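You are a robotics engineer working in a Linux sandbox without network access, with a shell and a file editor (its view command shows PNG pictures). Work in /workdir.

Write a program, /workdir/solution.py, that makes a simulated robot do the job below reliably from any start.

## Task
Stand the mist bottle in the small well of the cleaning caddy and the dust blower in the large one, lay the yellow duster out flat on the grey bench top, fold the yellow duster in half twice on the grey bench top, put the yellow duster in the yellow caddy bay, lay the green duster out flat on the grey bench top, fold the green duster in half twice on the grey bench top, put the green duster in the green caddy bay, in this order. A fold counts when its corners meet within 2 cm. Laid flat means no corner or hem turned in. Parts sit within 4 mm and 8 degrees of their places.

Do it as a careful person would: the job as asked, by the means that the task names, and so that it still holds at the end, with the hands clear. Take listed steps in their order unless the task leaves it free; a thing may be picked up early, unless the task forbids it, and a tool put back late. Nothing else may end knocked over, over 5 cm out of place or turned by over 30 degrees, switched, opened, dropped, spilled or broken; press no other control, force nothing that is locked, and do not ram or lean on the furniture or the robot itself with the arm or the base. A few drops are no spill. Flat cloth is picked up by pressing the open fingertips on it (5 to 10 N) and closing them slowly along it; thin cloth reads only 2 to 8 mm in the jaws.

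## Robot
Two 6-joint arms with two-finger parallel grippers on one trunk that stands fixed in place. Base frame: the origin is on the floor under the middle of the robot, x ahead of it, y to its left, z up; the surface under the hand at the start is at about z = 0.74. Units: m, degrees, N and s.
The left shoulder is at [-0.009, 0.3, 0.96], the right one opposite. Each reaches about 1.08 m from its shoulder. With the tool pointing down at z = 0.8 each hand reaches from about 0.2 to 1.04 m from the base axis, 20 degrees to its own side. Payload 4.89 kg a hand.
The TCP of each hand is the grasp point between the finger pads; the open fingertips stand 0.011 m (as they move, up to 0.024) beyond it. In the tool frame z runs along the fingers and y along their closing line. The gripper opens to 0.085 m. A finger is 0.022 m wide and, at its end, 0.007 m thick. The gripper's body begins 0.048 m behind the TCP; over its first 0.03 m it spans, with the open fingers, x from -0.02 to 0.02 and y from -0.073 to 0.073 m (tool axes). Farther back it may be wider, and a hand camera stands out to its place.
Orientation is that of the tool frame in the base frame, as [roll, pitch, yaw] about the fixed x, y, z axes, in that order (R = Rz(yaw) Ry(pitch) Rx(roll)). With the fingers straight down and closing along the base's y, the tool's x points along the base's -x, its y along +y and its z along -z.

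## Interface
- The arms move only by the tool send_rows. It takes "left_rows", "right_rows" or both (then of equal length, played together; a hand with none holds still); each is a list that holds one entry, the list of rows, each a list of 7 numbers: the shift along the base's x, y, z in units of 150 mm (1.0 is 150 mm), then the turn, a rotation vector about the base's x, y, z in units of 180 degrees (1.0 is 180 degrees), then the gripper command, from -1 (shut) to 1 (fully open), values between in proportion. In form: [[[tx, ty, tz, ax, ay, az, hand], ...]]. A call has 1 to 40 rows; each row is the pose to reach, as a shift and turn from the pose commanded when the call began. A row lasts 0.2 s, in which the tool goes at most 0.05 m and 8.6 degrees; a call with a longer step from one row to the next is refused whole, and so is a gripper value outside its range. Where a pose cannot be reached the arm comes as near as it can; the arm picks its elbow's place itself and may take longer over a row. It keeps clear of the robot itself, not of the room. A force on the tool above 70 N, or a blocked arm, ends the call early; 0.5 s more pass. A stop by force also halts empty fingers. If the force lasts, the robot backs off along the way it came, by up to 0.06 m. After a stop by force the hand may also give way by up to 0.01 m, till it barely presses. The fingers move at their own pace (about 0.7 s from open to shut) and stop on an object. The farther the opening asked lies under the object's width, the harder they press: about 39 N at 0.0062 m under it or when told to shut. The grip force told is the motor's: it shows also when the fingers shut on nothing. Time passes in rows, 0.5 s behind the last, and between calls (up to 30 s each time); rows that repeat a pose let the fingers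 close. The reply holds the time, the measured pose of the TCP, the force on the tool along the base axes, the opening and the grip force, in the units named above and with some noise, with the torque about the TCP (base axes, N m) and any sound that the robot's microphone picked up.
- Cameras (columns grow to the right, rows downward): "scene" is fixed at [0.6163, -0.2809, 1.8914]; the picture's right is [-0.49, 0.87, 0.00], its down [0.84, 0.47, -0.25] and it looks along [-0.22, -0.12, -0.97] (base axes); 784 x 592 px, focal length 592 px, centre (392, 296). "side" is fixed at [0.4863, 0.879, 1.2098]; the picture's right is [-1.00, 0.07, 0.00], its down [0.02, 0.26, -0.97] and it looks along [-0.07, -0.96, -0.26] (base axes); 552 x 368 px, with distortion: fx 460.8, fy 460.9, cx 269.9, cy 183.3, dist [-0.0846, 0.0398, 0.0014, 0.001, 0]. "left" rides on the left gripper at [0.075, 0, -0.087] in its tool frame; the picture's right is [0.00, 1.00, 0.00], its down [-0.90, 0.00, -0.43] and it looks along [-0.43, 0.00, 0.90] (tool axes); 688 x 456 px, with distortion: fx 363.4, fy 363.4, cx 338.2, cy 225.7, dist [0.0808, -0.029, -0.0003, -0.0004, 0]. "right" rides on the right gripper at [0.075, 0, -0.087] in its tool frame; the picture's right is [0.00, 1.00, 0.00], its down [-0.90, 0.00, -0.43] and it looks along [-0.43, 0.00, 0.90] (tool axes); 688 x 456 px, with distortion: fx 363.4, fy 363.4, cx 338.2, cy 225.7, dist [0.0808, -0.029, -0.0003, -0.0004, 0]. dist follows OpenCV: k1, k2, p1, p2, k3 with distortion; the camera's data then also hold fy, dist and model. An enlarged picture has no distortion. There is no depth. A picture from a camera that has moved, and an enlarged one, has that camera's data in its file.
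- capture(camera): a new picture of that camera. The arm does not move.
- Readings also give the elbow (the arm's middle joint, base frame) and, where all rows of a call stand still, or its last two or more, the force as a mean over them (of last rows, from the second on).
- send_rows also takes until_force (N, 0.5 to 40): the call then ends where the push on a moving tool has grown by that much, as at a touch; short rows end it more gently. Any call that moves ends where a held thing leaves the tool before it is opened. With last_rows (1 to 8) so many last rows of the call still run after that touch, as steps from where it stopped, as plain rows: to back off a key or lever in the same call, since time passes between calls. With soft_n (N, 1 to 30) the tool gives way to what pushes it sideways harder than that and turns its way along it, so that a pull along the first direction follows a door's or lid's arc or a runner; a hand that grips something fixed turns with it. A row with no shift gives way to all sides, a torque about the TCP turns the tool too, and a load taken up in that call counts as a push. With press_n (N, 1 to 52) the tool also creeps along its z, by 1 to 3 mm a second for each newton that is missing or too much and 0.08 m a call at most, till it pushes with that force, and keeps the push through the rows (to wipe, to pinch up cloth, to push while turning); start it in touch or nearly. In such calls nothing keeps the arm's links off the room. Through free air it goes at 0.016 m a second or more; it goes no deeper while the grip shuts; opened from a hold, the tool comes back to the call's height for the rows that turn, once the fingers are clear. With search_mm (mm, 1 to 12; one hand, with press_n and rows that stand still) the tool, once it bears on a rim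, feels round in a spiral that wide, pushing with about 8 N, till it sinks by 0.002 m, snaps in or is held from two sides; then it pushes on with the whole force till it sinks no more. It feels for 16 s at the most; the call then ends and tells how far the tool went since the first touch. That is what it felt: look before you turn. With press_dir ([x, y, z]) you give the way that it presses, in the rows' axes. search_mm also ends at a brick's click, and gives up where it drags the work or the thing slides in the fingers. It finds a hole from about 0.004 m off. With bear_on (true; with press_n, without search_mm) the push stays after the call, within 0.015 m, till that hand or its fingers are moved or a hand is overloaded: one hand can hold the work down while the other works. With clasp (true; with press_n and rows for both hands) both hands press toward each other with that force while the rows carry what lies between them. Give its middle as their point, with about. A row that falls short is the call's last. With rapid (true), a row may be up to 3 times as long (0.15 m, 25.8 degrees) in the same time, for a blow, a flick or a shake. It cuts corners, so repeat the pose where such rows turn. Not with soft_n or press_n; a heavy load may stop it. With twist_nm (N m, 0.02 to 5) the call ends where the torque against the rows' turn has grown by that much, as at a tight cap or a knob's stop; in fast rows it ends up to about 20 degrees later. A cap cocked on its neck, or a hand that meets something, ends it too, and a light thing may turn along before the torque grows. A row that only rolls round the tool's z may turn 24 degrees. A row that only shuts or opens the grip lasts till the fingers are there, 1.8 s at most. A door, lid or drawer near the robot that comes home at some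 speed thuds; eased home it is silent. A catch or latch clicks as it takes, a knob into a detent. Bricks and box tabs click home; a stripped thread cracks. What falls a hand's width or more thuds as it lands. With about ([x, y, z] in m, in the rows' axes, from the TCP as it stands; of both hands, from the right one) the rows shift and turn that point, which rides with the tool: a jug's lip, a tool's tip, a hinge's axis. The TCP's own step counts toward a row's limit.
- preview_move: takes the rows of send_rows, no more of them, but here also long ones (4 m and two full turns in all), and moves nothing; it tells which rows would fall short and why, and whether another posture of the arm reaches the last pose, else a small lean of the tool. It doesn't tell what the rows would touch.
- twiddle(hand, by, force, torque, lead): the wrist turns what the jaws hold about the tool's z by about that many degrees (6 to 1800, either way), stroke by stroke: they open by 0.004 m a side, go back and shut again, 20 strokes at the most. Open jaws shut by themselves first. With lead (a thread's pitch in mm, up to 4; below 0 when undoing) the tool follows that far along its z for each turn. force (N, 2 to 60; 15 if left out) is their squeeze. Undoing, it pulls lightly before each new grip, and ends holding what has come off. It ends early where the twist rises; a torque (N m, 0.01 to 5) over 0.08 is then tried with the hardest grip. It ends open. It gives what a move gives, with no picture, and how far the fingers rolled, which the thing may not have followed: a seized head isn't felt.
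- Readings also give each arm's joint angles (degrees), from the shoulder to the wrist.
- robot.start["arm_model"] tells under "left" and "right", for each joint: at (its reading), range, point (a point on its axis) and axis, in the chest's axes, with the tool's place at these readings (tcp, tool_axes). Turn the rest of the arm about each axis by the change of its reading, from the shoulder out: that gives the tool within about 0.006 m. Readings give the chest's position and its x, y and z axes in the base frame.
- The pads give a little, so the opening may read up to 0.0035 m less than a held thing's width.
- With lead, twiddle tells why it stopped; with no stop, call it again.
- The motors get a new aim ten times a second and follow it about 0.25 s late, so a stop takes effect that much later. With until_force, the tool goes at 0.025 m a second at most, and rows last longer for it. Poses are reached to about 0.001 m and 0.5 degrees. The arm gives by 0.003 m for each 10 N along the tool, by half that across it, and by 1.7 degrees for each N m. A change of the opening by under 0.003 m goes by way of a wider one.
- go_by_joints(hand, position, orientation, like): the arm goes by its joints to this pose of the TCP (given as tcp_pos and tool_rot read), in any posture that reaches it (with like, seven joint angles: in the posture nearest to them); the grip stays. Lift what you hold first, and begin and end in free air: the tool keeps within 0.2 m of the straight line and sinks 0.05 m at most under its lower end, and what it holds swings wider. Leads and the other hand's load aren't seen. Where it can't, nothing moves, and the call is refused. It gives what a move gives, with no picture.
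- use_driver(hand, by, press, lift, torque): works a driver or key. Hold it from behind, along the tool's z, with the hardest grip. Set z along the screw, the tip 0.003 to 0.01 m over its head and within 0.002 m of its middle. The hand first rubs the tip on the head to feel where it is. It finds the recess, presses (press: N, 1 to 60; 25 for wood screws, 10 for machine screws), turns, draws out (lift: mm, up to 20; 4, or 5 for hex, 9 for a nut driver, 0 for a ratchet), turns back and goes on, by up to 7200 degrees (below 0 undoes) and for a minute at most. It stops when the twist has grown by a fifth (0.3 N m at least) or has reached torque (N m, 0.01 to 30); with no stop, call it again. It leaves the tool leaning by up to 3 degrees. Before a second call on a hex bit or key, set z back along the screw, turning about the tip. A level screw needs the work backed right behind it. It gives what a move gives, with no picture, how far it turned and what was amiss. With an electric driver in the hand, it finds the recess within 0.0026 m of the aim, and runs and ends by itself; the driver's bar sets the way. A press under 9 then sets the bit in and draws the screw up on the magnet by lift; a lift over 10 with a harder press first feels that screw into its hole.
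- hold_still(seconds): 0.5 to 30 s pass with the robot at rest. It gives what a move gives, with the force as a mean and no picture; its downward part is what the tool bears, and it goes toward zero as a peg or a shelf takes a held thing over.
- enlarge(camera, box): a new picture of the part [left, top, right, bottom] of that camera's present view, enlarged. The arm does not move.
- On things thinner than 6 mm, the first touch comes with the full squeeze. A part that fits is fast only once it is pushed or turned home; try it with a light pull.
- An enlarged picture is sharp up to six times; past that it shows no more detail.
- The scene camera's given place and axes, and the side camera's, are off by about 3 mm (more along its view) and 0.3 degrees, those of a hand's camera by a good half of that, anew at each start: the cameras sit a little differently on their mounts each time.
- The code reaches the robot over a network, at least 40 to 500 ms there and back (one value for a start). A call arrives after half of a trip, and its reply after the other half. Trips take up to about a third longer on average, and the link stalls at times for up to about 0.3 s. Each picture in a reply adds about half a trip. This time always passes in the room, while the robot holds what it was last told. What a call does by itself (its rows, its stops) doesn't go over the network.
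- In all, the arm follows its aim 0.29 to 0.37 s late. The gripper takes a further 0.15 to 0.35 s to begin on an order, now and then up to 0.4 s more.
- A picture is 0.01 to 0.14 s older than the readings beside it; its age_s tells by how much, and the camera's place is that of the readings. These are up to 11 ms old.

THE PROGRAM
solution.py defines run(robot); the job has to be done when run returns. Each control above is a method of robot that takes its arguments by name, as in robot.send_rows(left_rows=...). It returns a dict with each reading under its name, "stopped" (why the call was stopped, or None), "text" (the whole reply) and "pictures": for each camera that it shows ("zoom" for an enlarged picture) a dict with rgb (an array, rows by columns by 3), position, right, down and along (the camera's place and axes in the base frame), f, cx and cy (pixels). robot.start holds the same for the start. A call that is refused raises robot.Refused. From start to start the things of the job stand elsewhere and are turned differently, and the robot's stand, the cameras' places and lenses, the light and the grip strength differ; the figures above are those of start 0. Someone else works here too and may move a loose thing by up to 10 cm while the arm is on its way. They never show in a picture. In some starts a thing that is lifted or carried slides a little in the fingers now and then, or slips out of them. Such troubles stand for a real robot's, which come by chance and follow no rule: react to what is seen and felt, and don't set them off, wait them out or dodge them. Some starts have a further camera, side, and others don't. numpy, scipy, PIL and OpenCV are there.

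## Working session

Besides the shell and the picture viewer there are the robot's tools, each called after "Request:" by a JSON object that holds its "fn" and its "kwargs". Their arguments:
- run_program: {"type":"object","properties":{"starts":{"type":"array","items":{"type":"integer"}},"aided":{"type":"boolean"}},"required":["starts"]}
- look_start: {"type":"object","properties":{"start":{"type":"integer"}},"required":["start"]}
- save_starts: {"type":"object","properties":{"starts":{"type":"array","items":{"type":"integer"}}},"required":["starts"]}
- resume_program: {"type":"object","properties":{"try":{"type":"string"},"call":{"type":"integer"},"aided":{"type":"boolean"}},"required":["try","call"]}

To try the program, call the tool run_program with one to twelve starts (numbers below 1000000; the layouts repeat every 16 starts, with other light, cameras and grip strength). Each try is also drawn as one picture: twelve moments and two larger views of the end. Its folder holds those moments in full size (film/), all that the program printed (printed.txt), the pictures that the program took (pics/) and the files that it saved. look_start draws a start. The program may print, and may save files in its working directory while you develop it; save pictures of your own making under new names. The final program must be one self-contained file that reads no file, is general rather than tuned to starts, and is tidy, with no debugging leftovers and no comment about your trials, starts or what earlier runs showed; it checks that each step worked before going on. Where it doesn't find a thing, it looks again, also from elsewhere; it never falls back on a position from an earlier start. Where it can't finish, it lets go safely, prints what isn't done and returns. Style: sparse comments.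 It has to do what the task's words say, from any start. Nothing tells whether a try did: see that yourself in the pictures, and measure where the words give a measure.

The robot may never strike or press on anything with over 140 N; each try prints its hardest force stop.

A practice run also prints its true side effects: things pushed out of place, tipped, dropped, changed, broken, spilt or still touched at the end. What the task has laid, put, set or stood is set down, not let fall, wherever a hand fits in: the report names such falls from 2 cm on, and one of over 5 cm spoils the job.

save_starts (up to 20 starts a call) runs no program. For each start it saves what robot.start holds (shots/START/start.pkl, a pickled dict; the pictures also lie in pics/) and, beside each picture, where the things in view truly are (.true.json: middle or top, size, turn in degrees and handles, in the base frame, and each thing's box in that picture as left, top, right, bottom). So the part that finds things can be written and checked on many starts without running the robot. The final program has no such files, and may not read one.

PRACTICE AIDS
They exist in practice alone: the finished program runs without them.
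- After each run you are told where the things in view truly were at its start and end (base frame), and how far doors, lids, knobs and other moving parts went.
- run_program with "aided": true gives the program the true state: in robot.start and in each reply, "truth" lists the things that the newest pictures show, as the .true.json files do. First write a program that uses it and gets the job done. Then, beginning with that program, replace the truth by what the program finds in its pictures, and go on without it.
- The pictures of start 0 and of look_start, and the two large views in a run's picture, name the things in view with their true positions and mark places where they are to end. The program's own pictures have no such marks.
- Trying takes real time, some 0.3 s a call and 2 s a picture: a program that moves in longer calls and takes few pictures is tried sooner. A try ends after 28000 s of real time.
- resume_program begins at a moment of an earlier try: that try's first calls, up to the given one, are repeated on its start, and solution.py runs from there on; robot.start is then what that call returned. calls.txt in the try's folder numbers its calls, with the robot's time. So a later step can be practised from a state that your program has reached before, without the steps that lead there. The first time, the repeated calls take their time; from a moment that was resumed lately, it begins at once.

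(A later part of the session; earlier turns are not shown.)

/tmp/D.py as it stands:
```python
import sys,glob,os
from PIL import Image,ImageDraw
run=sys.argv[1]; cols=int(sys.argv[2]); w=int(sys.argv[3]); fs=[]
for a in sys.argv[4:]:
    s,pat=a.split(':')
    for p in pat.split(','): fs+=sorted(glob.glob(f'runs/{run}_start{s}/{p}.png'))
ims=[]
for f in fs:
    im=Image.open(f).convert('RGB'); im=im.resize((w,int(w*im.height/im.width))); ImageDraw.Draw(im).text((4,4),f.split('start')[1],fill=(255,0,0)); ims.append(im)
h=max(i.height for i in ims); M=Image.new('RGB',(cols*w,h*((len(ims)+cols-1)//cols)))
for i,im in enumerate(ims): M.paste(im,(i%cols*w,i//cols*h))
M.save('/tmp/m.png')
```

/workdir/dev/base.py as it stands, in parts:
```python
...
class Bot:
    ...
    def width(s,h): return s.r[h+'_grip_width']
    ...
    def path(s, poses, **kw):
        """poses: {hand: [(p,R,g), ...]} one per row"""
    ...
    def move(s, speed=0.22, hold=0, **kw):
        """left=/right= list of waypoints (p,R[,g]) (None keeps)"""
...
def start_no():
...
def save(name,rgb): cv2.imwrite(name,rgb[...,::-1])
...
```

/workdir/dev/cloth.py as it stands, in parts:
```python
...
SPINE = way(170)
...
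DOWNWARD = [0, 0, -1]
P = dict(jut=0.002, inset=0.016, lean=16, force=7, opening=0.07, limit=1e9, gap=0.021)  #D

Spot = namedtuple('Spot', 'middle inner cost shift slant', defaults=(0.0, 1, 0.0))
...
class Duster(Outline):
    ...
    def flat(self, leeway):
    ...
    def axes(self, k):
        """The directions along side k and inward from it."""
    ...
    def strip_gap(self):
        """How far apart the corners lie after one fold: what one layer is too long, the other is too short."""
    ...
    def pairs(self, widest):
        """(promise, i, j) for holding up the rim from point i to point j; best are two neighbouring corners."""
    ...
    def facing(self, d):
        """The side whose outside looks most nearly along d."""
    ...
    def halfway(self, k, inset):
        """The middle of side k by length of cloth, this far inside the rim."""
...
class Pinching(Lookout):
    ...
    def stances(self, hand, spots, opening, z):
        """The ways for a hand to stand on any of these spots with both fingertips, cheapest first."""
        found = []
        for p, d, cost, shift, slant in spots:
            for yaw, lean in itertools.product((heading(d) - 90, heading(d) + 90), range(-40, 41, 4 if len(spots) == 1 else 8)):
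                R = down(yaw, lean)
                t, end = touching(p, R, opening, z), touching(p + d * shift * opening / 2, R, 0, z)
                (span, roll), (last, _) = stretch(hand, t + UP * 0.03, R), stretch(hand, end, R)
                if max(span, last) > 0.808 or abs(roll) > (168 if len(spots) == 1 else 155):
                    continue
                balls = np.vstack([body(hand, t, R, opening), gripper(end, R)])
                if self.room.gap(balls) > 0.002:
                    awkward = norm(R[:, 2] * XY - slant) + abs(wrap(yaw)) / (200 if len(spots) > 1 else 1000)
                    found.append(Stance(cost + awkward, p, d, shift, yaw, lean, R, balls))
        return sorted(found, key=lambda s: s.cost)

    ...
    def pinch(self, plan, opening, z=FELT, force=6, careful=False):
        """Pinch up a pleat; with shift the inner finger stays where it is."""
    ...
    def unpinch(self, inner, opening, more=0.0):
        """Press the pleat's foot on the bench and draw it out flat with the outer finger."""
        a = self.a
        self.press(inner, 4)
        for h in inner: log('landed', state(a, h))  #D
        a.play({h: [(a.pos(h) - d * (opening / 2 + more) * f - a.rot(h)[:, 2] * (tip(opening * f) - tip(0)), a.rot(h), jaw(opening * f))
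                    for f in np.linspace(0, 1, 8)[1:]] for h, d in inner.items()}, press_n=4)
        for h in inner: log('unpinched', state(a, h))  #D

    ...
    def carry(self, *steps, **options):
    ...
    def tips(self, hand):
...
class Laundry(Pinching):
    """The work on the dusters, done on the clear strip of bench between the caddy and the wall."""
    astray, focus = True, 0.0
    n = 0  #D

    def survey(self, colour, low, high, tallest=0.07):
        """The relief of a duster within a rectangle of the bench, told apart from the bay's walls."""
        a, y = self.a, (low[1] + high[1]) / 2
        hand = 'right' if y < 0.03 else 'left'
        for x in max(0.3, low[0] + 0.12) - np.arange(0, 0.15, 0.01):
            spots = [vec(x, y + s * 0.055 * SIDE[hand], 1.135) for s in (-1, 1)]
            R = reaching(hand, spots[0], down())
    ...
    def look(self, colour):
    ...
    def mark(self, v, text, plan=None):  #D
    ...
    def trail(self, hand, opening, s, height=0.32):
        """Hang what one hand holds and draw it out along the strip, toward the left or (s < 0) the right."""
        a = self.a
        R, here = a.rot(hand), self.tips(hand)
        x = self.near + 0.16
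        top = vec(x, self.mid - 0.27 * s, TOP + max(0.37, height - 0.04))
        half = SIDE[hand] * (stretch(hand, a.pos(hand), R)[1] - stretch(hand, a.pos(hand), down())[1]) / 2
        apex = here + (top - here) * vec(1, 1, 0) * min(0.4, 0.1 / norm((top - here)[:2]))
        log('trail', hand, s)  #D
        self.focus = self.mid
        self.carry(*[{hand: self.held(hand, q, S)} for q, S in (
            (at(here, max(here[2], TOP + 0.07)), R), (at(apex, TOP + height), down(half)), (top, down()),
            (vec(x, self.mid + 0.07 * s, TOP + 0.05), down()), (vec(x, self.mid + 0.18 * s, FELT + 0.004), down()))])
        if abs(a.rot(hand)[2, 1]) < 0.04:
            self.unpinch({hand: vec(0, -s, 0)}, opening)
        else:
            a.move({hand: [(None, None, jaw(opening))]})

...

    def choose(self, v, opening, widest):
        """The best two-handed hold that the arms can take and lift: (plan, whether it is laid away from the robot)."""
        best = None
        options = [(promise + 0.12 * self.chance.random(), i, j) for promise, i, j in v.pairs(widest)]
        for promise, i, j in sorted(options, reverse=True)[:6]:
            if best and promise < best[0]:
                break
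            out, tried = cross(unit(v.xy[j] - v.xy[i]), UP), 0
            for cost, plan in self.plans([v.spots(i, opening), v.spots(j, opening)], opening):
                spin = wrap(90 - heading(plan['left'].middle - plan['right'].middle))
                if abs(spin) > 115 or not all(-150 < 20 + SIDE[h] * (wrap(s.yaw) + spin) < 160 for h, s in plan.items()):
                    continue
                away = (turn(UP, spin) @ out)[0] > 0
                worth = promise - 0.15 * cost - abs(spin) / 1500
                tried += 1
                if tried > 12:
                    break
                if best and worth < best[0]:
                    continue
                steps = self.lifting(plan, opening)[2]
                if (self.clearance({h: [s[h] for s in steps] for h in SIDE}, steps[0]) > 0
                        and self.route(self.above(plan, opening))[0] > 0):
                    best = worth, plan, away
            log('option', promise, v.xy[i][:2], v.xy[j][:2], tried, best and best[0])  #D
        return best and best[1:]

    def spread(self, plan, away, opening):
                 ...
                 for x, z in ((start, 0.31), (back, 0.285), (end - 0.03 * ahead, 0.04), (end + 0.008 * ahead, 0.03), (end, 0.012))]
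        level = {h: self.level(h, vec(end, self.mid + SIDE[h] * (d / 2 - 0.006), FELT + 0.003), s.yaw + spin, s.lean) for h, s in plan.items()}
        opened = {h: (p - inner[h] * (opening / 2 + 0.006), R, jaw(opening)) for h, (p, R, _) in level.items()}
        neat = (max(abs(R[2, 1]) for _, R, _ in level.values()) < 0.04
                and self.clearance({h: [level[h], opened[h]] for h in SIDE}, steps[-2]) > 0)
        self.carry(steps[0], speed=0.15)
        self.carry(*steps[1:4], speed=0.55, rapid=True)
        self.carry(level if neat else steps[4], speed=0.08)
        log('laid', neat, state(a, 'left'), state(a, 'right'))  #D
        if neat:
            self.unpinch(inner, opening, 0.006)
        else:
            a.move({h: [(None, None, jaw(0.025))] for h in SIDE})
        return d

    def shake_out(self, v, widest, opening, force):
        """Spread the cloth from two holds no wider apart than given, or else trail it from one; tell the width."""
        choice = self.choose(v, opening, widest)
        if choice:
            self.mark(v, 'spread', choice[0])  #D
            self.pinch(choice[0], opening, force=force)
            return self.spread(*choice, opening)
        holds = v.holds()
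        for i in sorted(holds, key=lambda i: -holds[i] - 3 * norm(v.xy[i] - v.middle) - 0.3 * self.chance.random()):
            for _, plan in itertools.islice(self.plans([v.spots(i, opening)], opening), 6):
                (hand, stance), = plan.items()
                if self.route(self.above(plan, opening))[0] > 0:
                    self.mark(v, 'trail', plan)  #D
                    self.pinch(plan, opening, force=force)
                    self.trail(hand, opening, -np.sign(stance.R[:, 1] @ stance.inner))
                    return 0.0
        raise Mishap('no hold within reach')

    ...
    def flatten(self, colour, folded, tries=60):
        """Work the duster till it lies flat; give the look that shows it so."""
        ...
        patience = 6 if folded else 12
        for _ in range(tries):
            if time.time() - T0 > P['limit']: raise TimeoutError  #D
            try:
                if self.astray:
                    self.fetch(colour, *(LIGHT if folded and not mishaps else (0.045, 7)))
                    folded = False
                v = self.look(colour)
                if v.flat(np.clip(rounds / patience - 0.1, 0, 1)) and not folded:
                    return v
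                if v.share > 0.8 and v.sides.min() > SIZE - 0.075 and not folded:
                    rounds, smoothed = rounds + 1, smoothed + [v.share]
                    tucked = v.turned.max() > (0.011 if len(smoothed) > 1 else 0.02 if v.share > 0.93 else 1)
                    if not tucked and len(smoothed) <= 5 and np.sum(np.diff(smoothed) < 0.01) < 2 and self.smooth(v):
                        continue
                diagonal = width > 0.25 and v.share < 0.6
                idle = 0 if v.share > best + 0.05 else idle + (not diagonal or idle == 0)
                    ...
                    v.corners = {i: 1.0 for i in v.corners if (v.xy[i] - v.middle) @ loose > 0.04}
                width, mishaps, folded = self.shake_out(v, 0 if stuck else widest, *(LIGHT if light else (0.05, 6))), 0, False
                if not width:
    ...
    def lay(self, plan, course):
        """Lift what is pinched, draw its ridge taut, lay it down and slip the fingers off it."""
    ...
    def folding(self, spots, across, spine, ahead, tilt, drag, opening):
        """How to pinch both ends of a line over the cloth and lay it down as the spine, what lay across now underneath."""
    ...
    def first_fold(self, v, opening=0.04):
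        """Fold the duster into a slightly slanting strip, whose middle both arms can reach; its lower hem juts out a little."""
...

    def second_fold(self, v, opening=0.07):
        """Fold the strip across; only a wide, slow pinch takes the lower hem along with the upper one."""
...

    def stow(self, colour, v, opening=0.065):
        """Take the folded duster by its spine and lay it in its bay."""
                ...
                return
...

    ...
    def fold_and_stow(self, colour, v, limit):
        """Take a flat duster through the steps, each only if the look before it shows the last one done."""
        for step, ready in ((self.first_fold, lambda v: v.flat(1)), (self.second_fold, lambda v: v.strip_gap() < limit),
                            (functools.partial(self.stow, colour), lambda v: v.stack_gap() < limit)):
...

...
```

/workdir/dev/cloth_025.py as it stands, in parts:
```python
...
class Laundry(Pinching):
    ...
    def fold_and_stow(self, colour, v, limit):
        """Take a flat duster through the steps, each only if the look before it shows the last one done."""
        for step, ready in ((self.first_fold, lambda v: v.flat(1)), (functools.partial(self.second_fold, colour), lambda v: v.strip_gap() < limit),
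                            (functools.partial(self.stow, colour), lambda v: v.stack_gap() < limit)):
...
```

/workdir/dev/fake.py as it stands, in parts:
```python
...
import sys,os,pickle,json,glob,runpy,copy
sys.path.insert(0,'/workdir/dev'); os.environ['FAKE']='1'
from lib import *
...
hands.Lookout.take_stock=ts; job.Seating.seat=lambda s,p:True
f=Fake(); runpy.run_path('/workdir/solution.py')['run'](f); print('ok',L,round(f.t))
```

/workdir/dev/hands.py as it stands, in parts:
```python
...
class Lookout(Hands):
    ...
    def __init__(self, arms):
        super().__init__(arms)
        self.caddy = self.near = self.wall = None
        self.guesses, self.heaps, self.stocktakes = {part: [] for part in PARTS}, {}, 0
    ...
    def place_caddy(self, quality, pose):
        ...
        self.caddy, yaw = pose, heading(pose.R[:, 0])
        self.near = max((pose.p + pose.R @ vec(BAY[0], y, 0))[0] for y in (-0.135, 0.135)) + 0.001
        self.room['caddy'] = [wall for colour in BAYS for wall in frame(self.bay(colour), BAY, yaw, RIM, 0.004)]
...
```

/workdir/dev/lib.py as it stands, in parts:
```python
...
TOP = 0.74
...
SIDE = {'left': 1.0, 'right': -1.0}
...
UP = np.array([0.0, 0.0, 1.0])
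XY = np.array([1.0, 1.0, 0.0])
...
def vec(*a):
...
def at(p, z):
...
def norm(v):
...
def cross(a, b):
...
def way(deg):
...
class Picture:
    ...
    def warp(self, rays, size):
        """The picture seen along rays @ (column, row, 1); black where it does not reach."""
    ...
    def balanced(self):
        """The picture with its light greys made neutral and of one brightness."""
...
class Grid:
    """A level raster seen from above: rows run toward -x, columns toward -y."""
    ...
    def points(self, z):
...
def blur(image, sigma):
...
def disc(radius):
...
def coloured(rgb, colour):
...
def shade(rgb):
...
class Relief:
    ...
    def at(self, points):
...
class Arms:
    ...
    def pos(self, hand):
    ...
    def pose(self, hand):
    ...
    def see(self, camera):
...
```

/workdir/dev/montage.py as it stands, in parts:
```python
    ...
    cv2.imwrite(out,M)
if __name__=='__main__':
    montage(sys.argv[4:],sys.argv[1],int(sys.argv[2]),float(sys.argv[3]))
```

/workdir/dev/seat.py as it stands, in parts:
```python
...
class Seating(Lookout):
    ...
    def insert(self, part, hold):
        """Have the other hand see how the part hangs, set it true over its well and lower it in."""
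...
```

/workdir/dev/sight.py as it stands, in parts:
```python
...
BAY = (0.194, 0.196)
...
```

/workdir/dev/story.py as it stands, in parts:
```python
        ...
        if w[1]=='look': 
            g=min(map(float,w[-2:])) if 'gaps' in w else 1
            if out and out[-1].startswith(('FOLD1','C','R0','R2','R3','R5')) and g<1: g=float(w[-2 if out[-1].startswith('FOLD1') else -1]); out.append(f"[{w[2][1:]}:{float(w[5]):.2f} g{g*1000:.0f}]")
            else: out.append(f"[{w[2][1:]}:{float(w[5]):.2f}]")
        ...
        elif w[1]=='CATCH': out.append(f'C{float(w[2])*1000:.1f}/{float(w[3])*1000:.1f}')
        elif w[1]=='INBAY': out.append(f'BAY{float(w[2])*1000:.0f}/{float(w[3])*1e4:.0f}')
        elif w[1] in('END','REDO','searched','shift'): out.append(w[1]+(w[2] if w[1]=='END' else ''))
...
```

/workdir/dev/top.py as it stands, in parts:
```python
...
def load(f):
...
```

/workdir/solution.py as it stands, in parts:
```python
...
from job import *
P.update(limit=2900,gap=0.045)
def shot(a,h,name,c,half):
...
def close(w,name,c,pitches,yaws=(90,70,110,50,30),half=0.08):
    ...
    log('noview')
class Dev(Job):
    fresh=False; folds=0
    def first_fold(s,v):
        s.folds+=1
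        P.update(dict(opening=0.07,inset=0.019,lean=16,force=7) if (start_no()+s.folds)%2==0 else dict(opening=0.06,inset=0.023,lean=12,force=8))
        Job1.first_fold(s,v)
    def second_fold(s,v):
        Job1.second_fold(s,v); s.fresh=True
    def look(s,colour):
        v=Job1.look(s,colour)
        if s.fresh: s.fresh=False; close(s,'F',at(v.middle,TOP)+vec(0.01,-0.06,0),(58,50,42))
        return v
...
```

```bash
cd /workdir; cp dev/cloth.py dev/cloth_032.py; python3 - <<'E'
s=open('dev/cloth.py').read()
def rep(a,b):
    global s
    assert s.count(a)==1,a
    s=s.replace(a,b)
rep("(200 if len(spots) > 1 else 1000)","(200 if len(spots) > 1 else 400)")
rep("for h, d in inner.items()}, press_n=4)","for h, d in inner.items()}, press_n=4, press_dir=DOWNWARD)")
i=s.index("    def second_fold"); j=s.index("    def stow(self")
s=s[:i]+'''    def unevenness(self, colour, v, plan, inward, opening):
        """How far apart a pinch of the strip would leave its corners, told from where its two ends now lie."""
        def reach(points, origin):
            s = (points - origin)[(points - origin) @ inward > -0.04] @ cross(inward, UP)
            return vec(s.max(), -s.min()) if len(s) else vec(0, 1)

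        here = self.tips('right')
        grid = Grid(here[:2] - 0.16, here[:2] + 0.16, 0.001)
        picture = self.a.see('right')
        self.k = getattr(self, 'k', 0) + 1; pickle.dump((picture.data, self.n, plan, inward, opening, here, self.a.width('left'), self.a.width('right')), open(f'U{self.k:02d}.pkl', 'wb')); save(f'U{self.k:02d}.png', picture.rgb)  #D
        cloth = coloured(picture.balanced().flat(grid, TOP + 0.003), colour).astype(np.uint8)
        now = reach(grid.points(0)[cv2.morphologyEx(cloth, cv2.MORPH_OPEN, disc(2)) > 0], here)
        slipped = now - reach(v.xy, plan['right'].middle) + opening / 2
        log('UNEVEN', self.k, now * 1000, slipped * 1000)  #D
        return abs(now[0] - now[1]) + 1.4 * max(0, slipped.mean())

    def second_fold(self, colour, v):
        """Fold the strip across; a pinch that is off its middle or leaves the lower hem behind is undone and taken anew."""
        a = self.a
        for n, (opening, inset) in enumerate(P['pinches']):
            v = self.look(colour) if n else v
            k = v.facing(SPINE)
            inward = v.axes(k)[1]
            across = cross(inward, UP)
            ends = v.halfway(k, 0.016), v.halfway(k + 2, inset)
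            ridge = sum(ends) @ across / 2 - 0.002
            spots = [Spot(p + across * (ridge - p @ across), across, 0, 0, inward * slant) for p, slant in zip(ends, (0.33, -0.22))]
            plan, course = self.folding(spots, across, vec(self.near + 0.06, self.focus, 0), way(180), 30, 0.05, opening)
            self.mark(v, 'fold', plan); log('FOLD', 2, opening, inset, plan['right'].lean, 'skew', (ends[0] - ends[1]) @ across)  #D
            self.pinch(plan, opening, force=8, careful=True)
            log('CATCH', self.a.width('left'), self.a.width('right'))  #D
            low = {h: [a.pose(h)] for h in SIDE}
            self.carry({h: (a.pos(h) + UP * 0.015,) for h in SIDE}, speed=0.05, hold=3)
            uneven = self.unevenness(colour, v, plan, inward, opening)
            if n == len(P['pinches']) - 1 or n >= P['least'] and 0.0022 < a.width('right') < 0.008 and uneven < 0.013 + 0.002 * n:
                return self.lay(plan, course)
            a.move(low, speed=0.05)
            self.unpinch({h: vec(0, 0, 0) for h in SIDE}, opening + 0.004)

'''+s[j:]
rep("(self.second_fold, lambda v: v.strip_gap() < limit),","(functools.partial(self.second_fold, colour), lambda v: v.strip_gap() < limit),")
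rep("P = dict(","P = dict(least=0, pinches=[(0.064, 0.022), (0.056, 0.018), (0.068, 0.025), (0.06, 0.02), (0.064, 0.022)], ")
# repeated holds
rep('''    def choose(self, v, opening, widest):
        """The best two-handed hold that the arms can take and lift: (plan, whether it is laid away from the robot)."""
        best = None
        options = [(promise + 0.12 * self.chance.random(), i, j) for promise, i, j in v.pairs(widest)]''',
'''    def choose(self, v, opening, widest, stale):
        """The best two-handed hold that the arms can take and lift, and whether it is laid away from the robot."""
        best, again = None, np.linalg.norm(v.xy[:, None] - self.released, axis=2).min(1) < 0.085
        options = [(promise - stale * (again[i] and again[j]) + 0.12 * self.chance.random(), i, j) for promise, i, j in v.pairs(widest)]''')
rep("        log('laid', neat,","        self.released = np.array([self.tips(h) * XY for h in SIDE])\n        log('laid', neat,")
rep("    astray, focus = True, 0.0\n","    astray, focus, released = True, 0.0, np.zeros((1, 3))\n")
rep("        self.focus = self.mid\n        self.carry(*[{hand:","        self.focus, self.released = self.mid, np.zeros((1, 3))\n        self.carry(*[{hand:")
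rep("def shake_out(self, v, widest, opening, force):","def shake_out(self, v, widest, stale, opening, force):")
rep("choice = self.choose(v, opening, widest)","choice = self.choose(v, opening, widest, stale)")
rep("self.shake_out(v, 0 if stuck else widest, *(","self.shake_out(v, 0 if stuck else widest, 0.4 * min(idle, 2), *(")
rep("np.clip(rounds / patience - 0.1, 0, 1)","np.clip(rounds / patience - 0.1 + P.get('lee', 0), 0, 1)")
open('dev/cloth.py','w').write(s)
s=open('dev/hands.py').read()
rep("self.near = max((pose.p + pose.R @ vec(BAY[0], y, 0))[0] for y in (-0.135, 0.135)) + 0.001","self.near = max(self.near, *[(pose.p + pose.R @ vec(BAY[0], y, 0))[0] + 0.001 for y in (-0.135, 0.135)])")
rep("self.caddy = self.near = self.wall = None","self.caddy, self.near, self.wall = None, 0.0, None")
open('dev/hands.py','w').write(s)
s=open('dev/story.py').read()
rep("        elif w[1]=='INBAY'","        elif w[1]=='UNEVEN': n=[float(x) for x in re.findall(r'-?[\\d.]+',w[3]+w[4])]; out[-1]+=f' U{w[2]}:d{n[0]-n[1]:.0f}s{n[2]:.0f},{n[3]:.0f}'\n        elif w[1]=='INBAY'")
rep("g=float(w[-2 if out[-1].startswith('FOLD1') else -1])","g=min(map(float,w[-2:]))")
open('dev/story.py','w').write(s)
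s=open('solution.py').read()
i=s.index("class Dev")
s=s[:i].replace("P.update(limit=2900,gap=0.045)","P.update(limit=850,gap=0.03,lee=0.5,least=3)")+'''class Dev(Job):
    def steps(s):
        yield 'the yellow duster', s.trial
    def trial(s):
        o=[(0.064,0.022),(0.052,0.022),(0.072,0.022),(0.058,0.022),(0.064,0.015),(0.064,0.029)]
        P['pinches']=[o[(start_no()+i)%6] for i in range(6)]
        s.astray=True; v=s.flatten('yellow',False); s.first_fold(v); v=s.look('yellow')
        s.second_fold('yellow',v); v=s.look('yellow'); close(s,'F',at(v.middle,TOP)+vec(0.01,-0.06,0),(58,50,42))
        return True
job.Job=Dev
'''
open('solution.py','w').write(s)
E
timeout 200 python3 dev/fake.py 6; grep -E "FOLD|UNEVEN|tilt|CRASH|END" /tmp/fake/000_start6/log.txt | cut -c1-200
```

```text
ok 6 326
[110|4|c63] tilt 30 0.4466 {left:(89.32 0) right:(89.32 0)} (17 31 17 31)
[110|4|c63] FOLD 1 0.002 -0.08
[141|5|c80] tilt 30 0.1814 {left:(-9.805 24) right:(-9.805 -16)} (80 85 80 85)
[141|5|c80] FOLD 2 0.064 0.022 -16 skew -0.0004581
[155|5|c89] UNEVEN 1 [61.555,94.269] [-54.224,-17.297]
[169|5|c99] tilt 30 0.1951 {left:(0.006752 28) right:(0.006752 -16)} (90 94 90 94)
[169|5|c99] FOLD 2 0.052 0.022 -16 skew -7.914e-05
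[183|5|c108] UNEVEN 2 [75.003,71.005] [25.96,25.817]
[198|6|c118] tilt 30 0.1341 {left:(0.009306 20) right:(0.009306 -20)} (90 94 90 94)
[198|6|c118] FOLD 2 0.072 0.022 -20 skew -0.0001243
[212|6|c127] UNEVEN 3 [75.004,71.006] [35.976,35.805]
[226|6|c137] tilt 30 0.1341 {left:(0.009429 20) right:(0.009429 -20)} (90 94 90 94)
[226|6|c137] FOLD 2 0.058 0.022 -20 skew 0.0001129
[241|6|c146] UNEVEN 4 [75.004,71.007] [28.998,28.58]
[255|6|c156] tilt 30 0.1324 {left:(0.008726 24) right:(0.008726 -16)} (90 94 90 94)
[255|7|c156] FOLD 2 0.064 0.015 -16 skew 0.0001463
[269|7|c165] UNEVEN 5 [75.002,71.006] [31.958,31.844]
[283|7|c175] tilt 30 0.1951 {left:(0.006424 28) right:(0.006424 -16)} (90 94 90 94)
[283|7|c175] FOLD 2 0.064 0.029 -16 skew 9.585e-05
[298|7|c184] UNEVEN 6 [75.003,71.004] [31.97,31.808]
[326|7|c199] END 0
```

Request:
{"fn": "run_program", "kwargs": {"starts": [432,434,435,436,438,441,444,445,446,454]}}

```text
start 432: the program ran to its end; ended at 256 s after 123 calls; force stops 0; side effects: none; picture: runs/033_start432/film.png
truly, at the start (base frame, m): mist bottle middle [0.444, -0.123, 0.8], turned -54.0 degrees; dust blower middle [0.593, -0.365, 0.799], turned -172.0 degrees; yellow duster middle [0.555, -0.772, 0.765]; grey bench top top [0.648, -0.227, 0.74], turned -90.0 degrees; yellow caddy bay top [0.585, -0.192, 0.744], turned -90.0 degrees; green duster middle [0.712, -0.797, 0.762]; green caddy bay top [0.392, -0.192, 0.744], turned -90.0 degrees; cloth tub middle [0.644, -0.78, 0.765], turned -99.0 degrees; cleaning caddy middle [0.488, -0.155, 0.753], turned -90.0 degrees
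truly, at the end (base frame, m): mist bottle middle [0.444, -0.123, 0.8], turned -54.0 degrees; dust blower middle [0.593, -0.365, 0.799], turned -172.0 degrees; yellow duster middle [0.878, 0.011, 0.742]; grey bench top top [0.648, -0.227, 0.74], turned -90.0 degrees; yellow caddy bay top [0.585, -0.192, 0.744], turned -90.0 degrees; green duster middle [0.711, -0.798, 0.761]; green caddy bay top [0.392, -0.192, 0.744], turned -90.0 degrees; teal t-shirt middle [0.607, 0.325, 0.774]; wash basket middle [0.51, 0.333, 0.775], turned -90.0 degrees; teal t-shirt middle [0.412, 0.34, 0.774]; cleaning caddy middle [0.488, -0.155, 0.753], turned -90.0 degrees; cloth tub middle [0.644, -0.78, 0.765], turned -99.0 degrees
Not done: the yellow duster
crash, see log

start 434: the program ran to its end; ended at 250 s after 134 calls; force stops 0; side effects: none; picture: runs/033_start434/film.png
truly, at the start (base frame, m): mist bottle middle [0.577, -0.19, 0.8], turned 116.0 degrees; dust blower middle [0.449, 0.076, 0.799], turned 167.0 degrees; yellow duster middle [0.668, -0.475, 0.765]; grey bench top top [0.598, -0.177, 0.74], turned -90.0 degrees; yellow caddy bay top [0.535, -0.142, 0.744], turned -90.0 degrees; green duster middle [0.513, -0.439, 0.762]; green caddy bay top [0.342, -0.142, 0.744], turned -90.0 degrees; cloth tub middle [0.58, -0.46, 0.765], turned 77.0 degrees; cleaning caddy middle [0.438, -0.105, 0.753], turned -90.0 degrees
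truly, at the end (base frame, m): mist bottle middle [0.577, -0.19, 0.8], turned 116.0 degrees; dust blower middle [0.449, 0.076, 0.799], turned 167.0 degrees; yellow duster middle [0.813, -0.011, 0.743]; grey bench top top [0.598, -0.177, 0.74], turned -90.0 degrees; yellow caddy bay top [0.535, -0.142, 0.744], turned -90.0 degrees; green duster middle [0.514, -0.439, 0.761]; green caddy bay top [0.342, -0.142, 0.744], turned -90.0 degrees; teal t-shirt middle [0.557, 0.375, 0.774]; cloth tub middle [0.58, -0.46, 0.765], turned 77.0 degrees; wash basket middle [0.46, 0.382, 0.775], turned -90.0 degrees; teal t-shirt middle [0.363, 0.39, 0.774]; cleaning caddy middle [0.438, -0.105, 0.753], turned -90.0 degrees
Not done: the yellow duster
crash, see log

start 435: the program ran to its end; ended at 259 s after 121 calls; force stops 0; side effects: none; picture: runs/033_start435/film.png
truly, at the start (base frame, m): mist bottle middle [0.415, 0.122, 0.758], turned -88.0 degrees; dust blower middle [0.696, -0.403, 0.799], turned -126.0 degrees; yellow duster middle [0.513, -0.762, 0.765]; grey bench top top [0.648, -0.277, 0.74], turned -90.0 degrees; yellow caddy bay top [0.585, -0.242, 0.744], turned -90.0 degrees; green duster middle [0.67, -0.733, 0.762]; green caddy bay top [0.392, -0.242, 0.744], turned -90.0 degrees; cleaning caddy middle [0.488, -0.205, 0.753], turned -90.0 degrees; teal t-shirt middle [0.607, 0.275, 0.774]; wash basket middle [0.51, 0.282, 0.775], turned -90.0 degrees; teal t-shirt middle [0.413, 0.29, 0.774]; cloth tub middle [0.599, -0.74, 0.765], turned -80.0 degrees
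truly, at the end (base frame, m): mist bottle middle [0.415, 0.122, 0.758], turned -88.0 degrees; dust blower middle [0.696, -0.403, 0.799], turned -126.0 degrees; yellow duster middle [0.856, -0.063, 0.744]; grey bench top top [0.648, -0.277, 0.74], turned -90.0 degrees; yellow caddy bay top [0.585, -0.242, 0.744], turned -90.0 degrees; green duster middle [0.669, -0.733, 0.761]; green caddy bay top [0.392, -0.242, 0.744], turned -90.0 degrees; teal t-shirt middle [0.607, 0.275, 0.774]; wash basket middle [0.51, 0.282, 0.775], turned -90.0 degrees; teal t-shirt middle [0.413, 0.29, 0.774]; cloth tub middle [0.599, -0.74, 0.765], turned -80.0 degrees; cleaning caddy middle [0.488, -0.205, 0.753], turned -90.0 degrees
Not done: the yellow duster
crash, see log

start 436: the program ran to its end; ended at 398 s after 164 calls; force stops 0; side effects: none; picture: runs/033_start436/film.png
truly, at the start (base frame, m): mist bottle middle [0.456, -0.312, 0.796], turned -171.0 degrees; dust blower middle [0.534, -0.043, 0.811], turned 86.0 degrees; yellow duster middle [0.534, -0.71, 0.765]; grey bench top top [0.648, -0.227, 0.74], turned -90.0 degrees; yellow caddy bay top [0.585, -0.192, 0.744], turned -90.0 degrees; green duster middle [0.689, -0.746, 0.762]; green caddy bay top [0.392, -0.192, 0.744], turned -90.0 degrees; cloth tub middle [0.622, -0.724, 0.765], turned -103.0 degrees; cleaning caddy middle [0.488, -0.155, 0.753], turned -90.0 degrees
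truly, at the end (base frame, m): mist bottle middle [0.456, -0.312, 0.796], turned -171.0 degrees; dust blower middle [0.534, -0.043, 0.811], turned 86.0 degrees; yellow duster middle [0.793, -0.174, 0.745]; grey bench top top [0.648, -0.227, 0.74], turned -90.0 degrees; yellow caddy bay top [0.585, -0.192, 0.744], turned -90.0 degrees; green duster middle [0.689, -0.746, 0.761]; green caddy bay top [0.392, -0.192, 0.744], turned -90.0 degrees; teal t-shirt middle [0.596, 0.332, 0.773]; wash basket middle [0.499, 0.34, 0.775], turned -90.0 degrees; teal t-shirt middle [0.403, 0.346, 0.773]; cloth tub middle [0.622, -0.724, 0.765], turned -103.0 degrees; cleaning caddy middle [0.488, -0.155, 0.753], turned -90.0 degrees

start 438: the program ran to its end; ended at 289 s after 140 calls; force stops 0; side effects: none; picture: runs/033_start438/film.png
truly, at the start (base frame, m): mist bottle middle [0.475, -0.026, 0.8], turned -90.0 degrees; dust blower middle [0.513, 0.097, 0.811], turned -49.0 degrees; yellow duster middle [0.459, -0.617, 0.765]; grey bench top top [0.598, -0.077, 0.74], turned -90.0 degrees; yellow caddy bay top [0.535, -0.042, 0.744], turned -90.0 degrees; green duster middle [0.618, -0.629, 0.762]; green caddy bay top [0.342, -0.042, 0.744], turned -90.0 degrees; cleaning caddy middle [0.438, -0.005, 0.753], turned -90.0 degrees; cloth tub middle [0.548, -0.618, 0.765], turned -94.0 degrees
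truly, at the end (base frame, m): mist bottle middle [0.475, -0.026, 0.8], turned -90.0 degrees; dust blower middle [0.513, 0.097, 0.811], turned -49.0 degrees; yellow duster middle [0.793, 0.01, 0.742]; grey bench top top [0.598, -0.077, 0.74], turned -90.0 degrees; yellow caddy bay top [0.535, -0.042, 0.744], turned -90.0 degrees; green duster middle [0.616, -0.629, 0.761]; green caddy bay top [0.342, -0.042, 0.744], turned -90.0 degrees; teal t-shirt middle [0.557, 0.475, 0.774]; wash basket middle [0.46, 0.482, 0.775], turned -90.0 degrees; teal t-shirt middle [0.363, 0.49, 0.774]; cloth tub middle [0.548, -0.618, 0.765], turned -94.0 degrees
Not done: the yellow duster
crash, see log

start 441: the program ran to its end; ended at 341 s after 148 calls; force stops 0; side effects: none; picture: runs/033_start441/film.png
truly, at the start (base frame, m): mist bottle middle [0.433, -0.238, 0.8], turned -162.0 degrees; dust blower middle [0.545, -0.214, 0.803], turned 72.0 degrees; yellow duster middle [0.646, -0.594, 0.765]; grey bench top top [0.648, -0.227, 0.74], turned -90.0 degrees; yellow caddy bay top [0.585, -0.192, 0.744], turned -90.0 degrees; green duster middle [0.489, -0.569, 0.762]; green caddy bay top [0.392, -0.192, 0.744], turned -90.0 degrees; cloth tub middle [0.558, -0.586, 0.765], turned 81.0 degrees; cleaning caddy middle [0.488, -0.155, 0.753], turned -90.0 degrees
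truly, at the end (base frame, m): mist bottle middle [0.433, -0.238, 0.8], turned -162.0 degrees; dust blower middle [0.545, -0.213, 0.803], turned 72.0 degrees; yellow duster middle [0.787, -0.175, 0.745]; grey bench top top [0.648, -0.227, 0.74], turned -90.0 degrees; yellow caddy bay top [0.584, -0.191, 0.744], turned -90.0 degrees; green duster middle [0.49, -0.569, 0.761]; green caddy bay top [0.391, -0.192, 0.744], turned -90.0 degrees; teal t-shirt middle [0.607, 0.325, 0.774]; wash basket middle [0.51, 0.332, 0.775], turned -90.0 degrees; cloth tub middle [0.558, -0.586, 0.765], turned 81.0 degrees; teal t-shirt middle [0.413, 0.34, 0.774]; cleaning caddy middle [0.488, -0.155, 0.753], turned -90.0 degrees

start 444: the program ran to its end; ended at 384 s after 172 calls; force stops 0; side effects: none; picture: runs/033_start444/film.png
truly, at the start (base frame, m): mist bottle middle [0.425, 0.108, 0.766], turned -68.0 degrees; dust blower middle [0.509, 0.191, 0.799], turned 46.0 degrees; yellow duster middle [0.595, -0.363, 0.765]; grey bench top top [0.598, -0.077, 0.74], turned -90.0 degrees; yellow caddy bay top [0.534, -0.042, 0.744], turned -90.0 degrees; green duster middle [0.438, -0.389, 0.762]; green caddy bay top [0.341, -0.042, 0.744], turned -90.0 degrees; cleaning caddy middle [0.438, -0.005, 0.753], turned -90.0 degrees; cloth tub middle [0.509, -0.383, 0.765], turned 99.0 degrees
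truly, at the end (base frame, m): mist bottle middle [0.425, 0.108, 0.766], turned -68.0 degrees; dust blower middle [0.509, 0.191, 0.799], turned 46.0 degrees; yellow duster middle [0.731, -0.051, 0.745]; grey bench top top [0.598, -0.077, 0.74], turned -90.0 degrees; yellow caddy bay top [0.534, -0.042, 0.744], turned -90.0 degrees; green duster middle [0.439, -0.389, 0.761]; green caddy bay top [0.341, -0.042, 0.744], turned -90.0 degrees; teal t-shirt middle [0.557, 0.475, 0.774]; cloth tub middle [0.509, -0.383, 0.765], turned 99.0 degrees; wash basket middle [0.46, 0.482, 0.775], turned -90.0 degrees; teal t-shirt middle [0.363, 0.49, 0.774]

start 445: the program ran to its end; ended at 226 s after 106 calls; force stops 0; side effects: none; picture: runs/033_start445/film.png
truly, at the start (base frame, m): mist bottle middle [0.449, -0.048, 0.796], turned 102.0 degrees; dust blower middle [0.649, -0.386, 0.799], turned -50.0 degrees; yellow duster middle [0.649, -0.582, 0.765]; grey bench top top [0.648, -0.277, 0.74], turned -90.0 degrees; yellow caddy bay top [0.585, -0.242, 0.744], turned -90.0 degrees; green duster middle [0.493, -0.611, 0.762]; green caddy bay top [0.392, -0.242, 0.744], turned -90.0 degrees; cleaning caddy middle [0.488, -0.205, 0.753], turned -90.0 degrees; cloth tub middle [0.563, -0.604, 0.765], turned 101.0 degrees
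truly, at the end (base frame, m): mist bottle middle [0.449, -0.048, 0.796], turned 102.0 degrees; dust blower middle [0.649, -0.386, 0.799], turned -50.0 degrees; yellow duster middle [0.857, -0.045, 0.744]; grey bench top top [0.648, -0.277, 0.74], turned -90.0 degrees; yellow caddy bay top [0.585, -0.242, 0.744], turned -90.0 degrees; green duster middle [0.493, -0.611, 0.761]; green caddy bay top [0.392, -0.242, 0.744], turned -90.0 degrees; teal t-shirt middle [0.607, 0.275, 0.774]; wash basket middle [0.51, 0.282, 0.775], turned -90.0 degrees; cloth tub middle [0.563, -0.604, 0.765], turned 101.0 degrees; teal t-shirt middle [0.413, 0.29, 0.774]; cleaning caddy middle [0.488, -0.205, 0.753], turned -90.0 degrees
Not done: the yellow duster
crash, see log

start 446: the program ran to its end; ended at 352 s after 163 calls; force stops 0; side effects: none; picture: runs/033_start446/film.png
truly, at the start (base frame, m): mist bottle middle [0.604, -0.214, 0.8], turned -43.0 degrees; dust blower middle [0.656, -0.367, 0.799], turned -107.0 degrees; yellow duster middle [0.396, -0.7, 0.765]; grey bench top top [0.648, -0.227, 0.74], turned -90.0 degrees; yellow caddy bay top [0.585, -0.192, 0.744], turned -90.0 degrees; green duster middle [0.555, -0.683, 0.762]; green caddy bay top [0.392, -0.192, 0.744], turned -90.0 degrees; cleaning caddy middle [0.488, -0.155, 0.753], turned -90.0 degrees; cloth tub middle [0.484, -0.685, 0.765], turned -84.0 degrees
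truly, at the end (base frame, m): mist bottle middle [0.603, -0.214, 0.8], turned -44.0 degrees; dust blower middle [0.656, -0.367, 0.799], turned -107.0 degrees; yellow duster middle [0.78, -0.182, 0.749]; grey bench top top [0.648, -0.227, 0.74], turned -90.0 degrees; yellow caddy bay top [0.584, -0.192, 0.744], turned -90.0 degrees; green duster middle [0.554, -0.683, 0.761]; green caddy bay top [0.391, -0.191, 0.744], turned -90.0 degrees; teal t-shirt middle [0.607, 0.325, 0.774]; wash basket middle [0.51, 0.332, 0.775], turned -90.0 degrees; teal t-shirt middle [0.413, 0.34, 0.774]; cloth tub middle [0.484, -0.685, 0.765], turned -84.0 degrees; cleaning caddy middle [0.487, -0.155, 0.753], turned -90.0 degrees

start 454: the program ran to its end; ended at 283 s after 118 calls; force stops 0; side effects: none; picture: runs/033_start454/film.png
truly, at the start (base frame, m): mist bottle middle [0.475, -0.026, 0.8], turned -90.0 degrees; dust blower middle [0.513, 0.097, 0.811], turned -49.0 degrees; yellow duster middle [0.459, -0.617, 0.765]; grey bench top top [0.598, -0.077, 0.74], turned -90.0 degrees; yellow caddy bay top [0.535, -0.042, 0.744], turned -90.0 degrees; green duster middle [0.617, -0.629, 0.762]; green caddy bay top [0.342, -0.042, 0.744], turned -90.0 degrees; cleaning caddy middle [0.438, -0.005, 0.753], turned -90.0 degrees; cloth tub middle [0.547, -0.618, 0.765], turned -94.0 degrees
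truly, at the end (base frame, m): mist bottle middle [0.475, -0.026, 0.8], turned -90.0 degrees; dust blower middle [0.513, 0.097, 0.811], turned -49.0 degrees; yellow duster middle [0.793, 0.003, 0.743]; grey bench top top [0.598, -0.077, 0.74], turned -90.0 degrees; yellow caddy bay top [0.535, -0.042, 0.744], turned -90.0 degrees; green duster middle [0.617, -0.629, 0.761]; green caddy bay top [0.342, -0.042, 0.744], turned -90.0 degrees; teal t-shirt middle [0.557, 0.474, 0.774]; wash basket middle [0.46, 0.482, 0.775], turned -90.0 degrees; teal t-shirt middle [0.363, 0.49, 0.774]; cloth tub middle [0.547, -0.618, 0.765], turned -94.0 degrees
Not done: the yellow duster
crash, see log
```

```bash
cd /workdir; python3 dev/story.py 033 | cut -c1-1100; python3 /tmp/D.py 033 5 380 '436:U*.png,F*' '441:U*,F*' '444:U*,F*' '446:U*,F*' 2>&1; python3 /tmp/D.py 033 5 380 '436:U*,F*' '441:U*,F*' '444:U*,F*' '446:U*,F*'
```

```text
432 [256|857|c123] STEPyellow [01:0.20] T [02:0.39] 24- [03:0.46] 19+ [04:0.79] M(stopped in row 4 (left) [05:0.69] 13- [06:0.67] 17+ [07:0.76] 18- [08:0.88] d d END1 CRASH
434 [250|858|c134] STEPyellow [01:0.20] T [02:0.37] 20+ [03:0.49] 17+ [04:0.48] l 25- [05:0.54] T [06:0.45] 18- [07:0.82] d d [08:0.90] d [09:0.88] d d END1 CRASH
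435 [259|937|c121] STEPyellow [01:0.20] T [02:0.30] l 36+ [03:0.33] l 18- M(stopped in row 9 (left) T [04:0.29] 15- [05:0.36] l T [06:0.37] 23+ [07:0.38] l 23- [08:0.57] 18+ END1 CRASH
436 [398|1407|c164] STEPyellow [01:0.21] T [02:0.18] l 34- M(out of reach left [0.5) [03:0.35] 17+ [04:0.47] 20- [05:0.89] d [06:0.97] tilt30 FOLD1(0.002,-0.17) [07:0.49 g3] tilt30 FOLD2(0.064,0.015,-16) C3.7/3.5 U1:d-0s8,9 [08:0.48 g2] tilt30 FOLD2(0.064,0.029,-16) C3.4/4.0 U2:d7s11,7 [09:0.48 g2] tilt30 FOLD2(0.064,0.022,-16) C3.5/4.4 U3:d5s11,9 [10:0.48 g2] tilt30 FOLD2(0.052,0.022,-16) C3.3/4.2 U4:d7s6,2 [11:0.25 g7] END0
438 [289|886|c140] STEPyellow [01:0.20] T [02:0.27] l 30- [03:0.44] 18+ [04:0.91] d d [05:0.86] 19- [06:0.94] 20+ [07:0.94] d [08:0.96] d [09:0.96] d [10:0.96] 21- END1 CRASH
441 [341|1220|c148] STEPyellow [01:0.20] T [02:0.50] 23- [03:0.60] 20+ [04:0.96] tilt30 FOLD1(0.002,-0.17) [05:0.50 g0] tilt30 FOLD2(0.058,0.022,-16) C4.0/3.5 U1:d2s11,14 [06:0.49 g3] tilt30 FOLD2(0.064,0.015,-16) C4.2/3.7 U2:d-6s11,20 [07:0.48 g2] tilt30 FOLD2(0.064,0.029,-16) C4.1/3.6 U3:d0s3,9 [08:0.48 g9] tilt30 FOLD2(0.064,0.022,-16) C4.9/3.8 U4:d-2s7,13 [09:0.26 g31] END0
444 [384|1388|c172] STEPyellow [01:0.20] T [02:0.23] l 28+ [03:0.35] 20- [04:0.50] 20- [05:0.89] cannot d [06:0.96] d [07:0.98] tilt30 FOLD1(0.002,-0.05) [08:0.50 g4] tilt30 FOLD2(0.064,0.022,-24) C3.6/4.3 U1:d4s6,5 [09:0.48 g9] tilt30 FOLD2(0.052,0.022,-24) C3.5/4.6 U2:d4s4,6 [10:0.48 g9] tilt30 FOLD2(0.072,0.022,-24) C3.7/4.4 U3:d11s10,4 [11:0.46 g3] tilt30 FOLD2(0.058,0.022,-24) C3.7/4.3 U4:d0s7,11 [12:0.24 g10] END0
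445 [226|890|c106] STEPyellow [01:0.20] T [02:0.23] l M(the cloth is not in) [03:0.21] 19+ [04:0.32] 11- [05:0.32] l 25- [06:0.41] 20+ END1 CRASH
446 [352|1176|c163] STEPyellow [01:0.20] T [02:0.27] l 17- [03:0.71] 25- [04:0.84] 20- [05:0.97] d [06:1.01] tilt30 FOLD1(0.002,-0.17) [07:0.51 g8] tilt30 FOLD2(0.072,0.022,-16) C3.6/3.4 U1:d-4s11,19 [08:0.50 g3] tilt30 FOLD2(0.058,0.022,-16) C3.8/4.0 U2:d-4s8,14 [09:0.49 g4] tilt30 FOLD2(0.064,0.015,-16) C4.0/4.0 U3:d8s11,5 [10:0.49 g13] tilt30 FOLD2(0.064,0.029,-20) C4.0/8.9 U4:d2s9,11 [11:0.25 g37] END0
454 [282|970|c118] STEPyellow [01:0.20] T [02:0.27] l M(the cloth is not in) [03:0.28] 32+ [04:0.42] 13- [05:0.37] l 22- [06:0.40] l T [07:0.46] 18+ [08:0.62] 20- END1 CRASH
```

View /tmp/m.png

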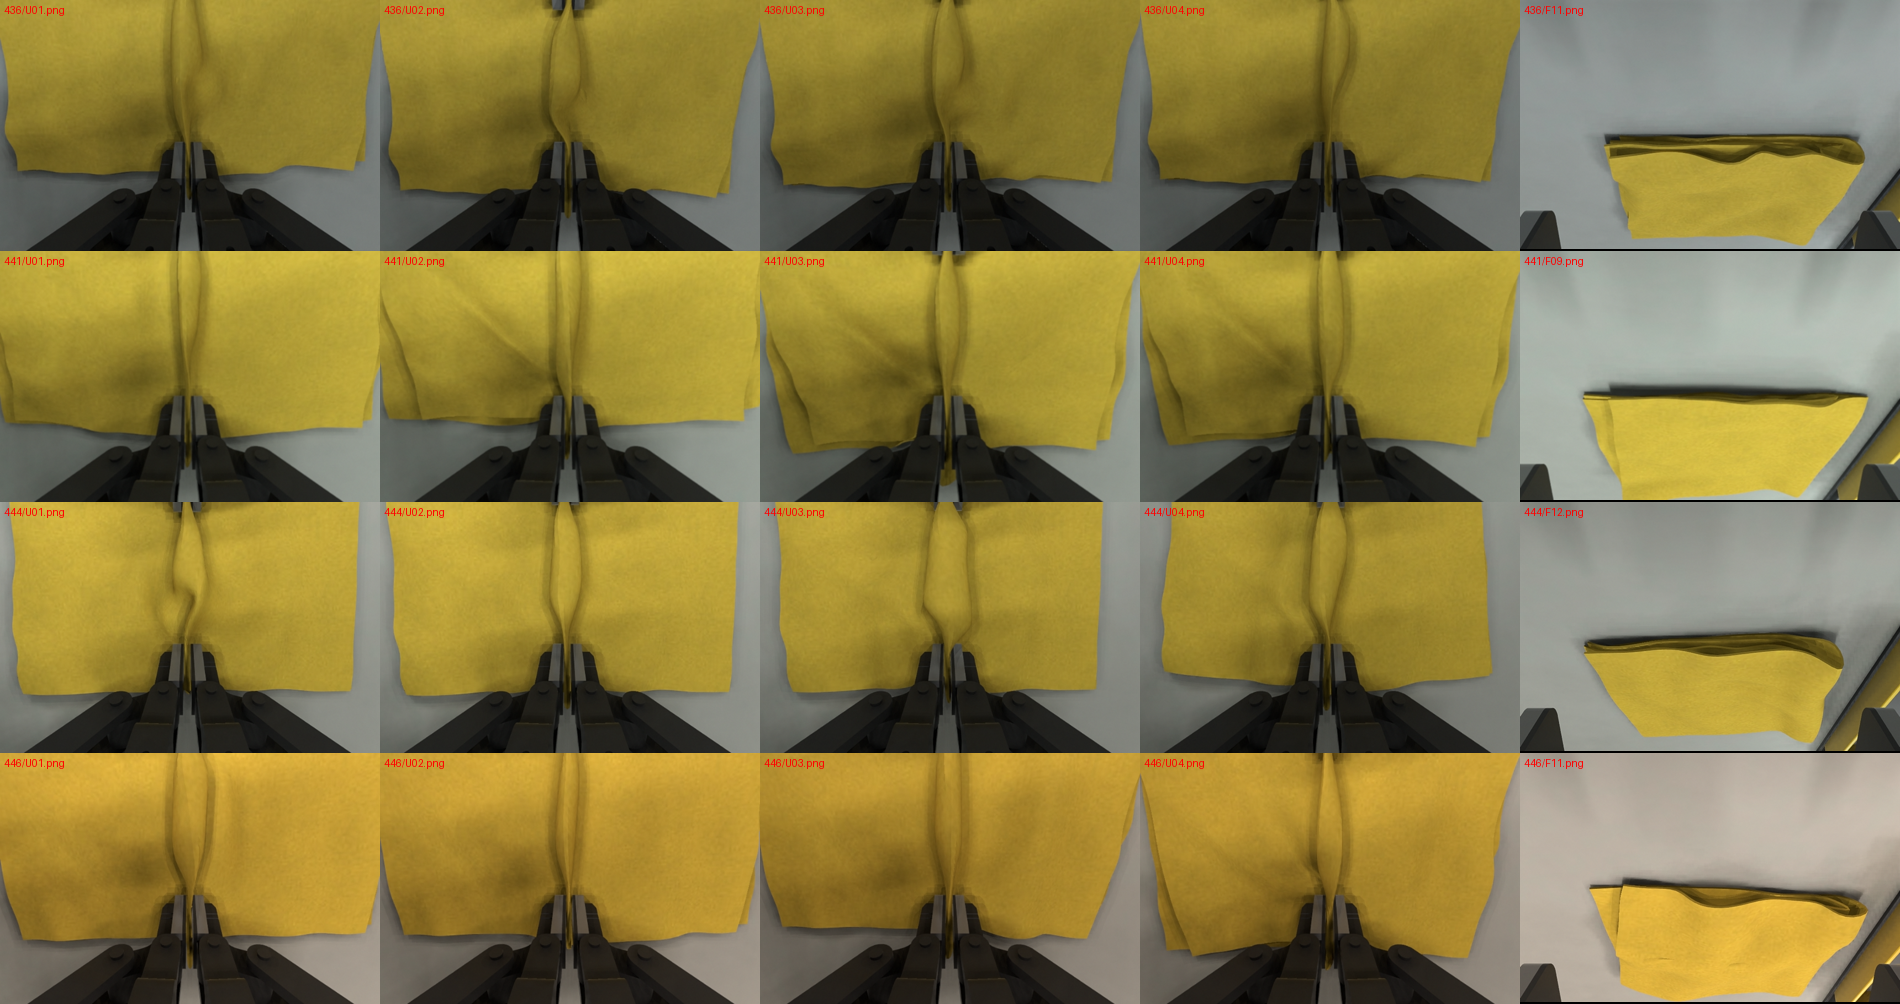

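```bash
cd /tmp; cat > u1.py <<'E'
import sys; sys.path.insert(0,'/workdir/dev')
from cloth import *
import glob
def items(run):
    for f in sorted(glob.glob(f'/workdir/runs/{run}_start*/U*.pkl')):
        data,n,plan,inward,opening,here,wl,wr=pickle.load(open(f,'rb')); yield f.split('start')[1][:-4],Picture(data),inward,opening,here,wr
if __name__=='__main__':
    ims=[]
    for name,pic,inward,opening,here,wr in items('033'):
        across=cross(inward,UP); p=pic.balanced(); row=[]
        for side in(1,-1):
            o=at(here,TOP+0.003)+across*side*0.085+inward*0.03
            im=p.warp(np.c_[across*side*0.0003,-inward*0.0003,o-p.pos],(190,270))
            g=shade(im); g=blur(g,1.0); m=coloured(im,'yellow'); g=np.clip((g-np.median(g[m]))*500+150,0,255).astype(np.uint8)
            row.append(np.dstack([g]*3)*m[...,None])
        im=np.hstack(row).copy(); cv2.putText(im,f'{name} {opening}',(4,14),0,0.5,(255,0,0),1); ims.append(im)
    save('/tmp/m.png',np.vstack([np.hstack(ims[i:i+4]) for i in range(0,16,4)]))
E
python3 u1.py
```

```text
(no output)
```

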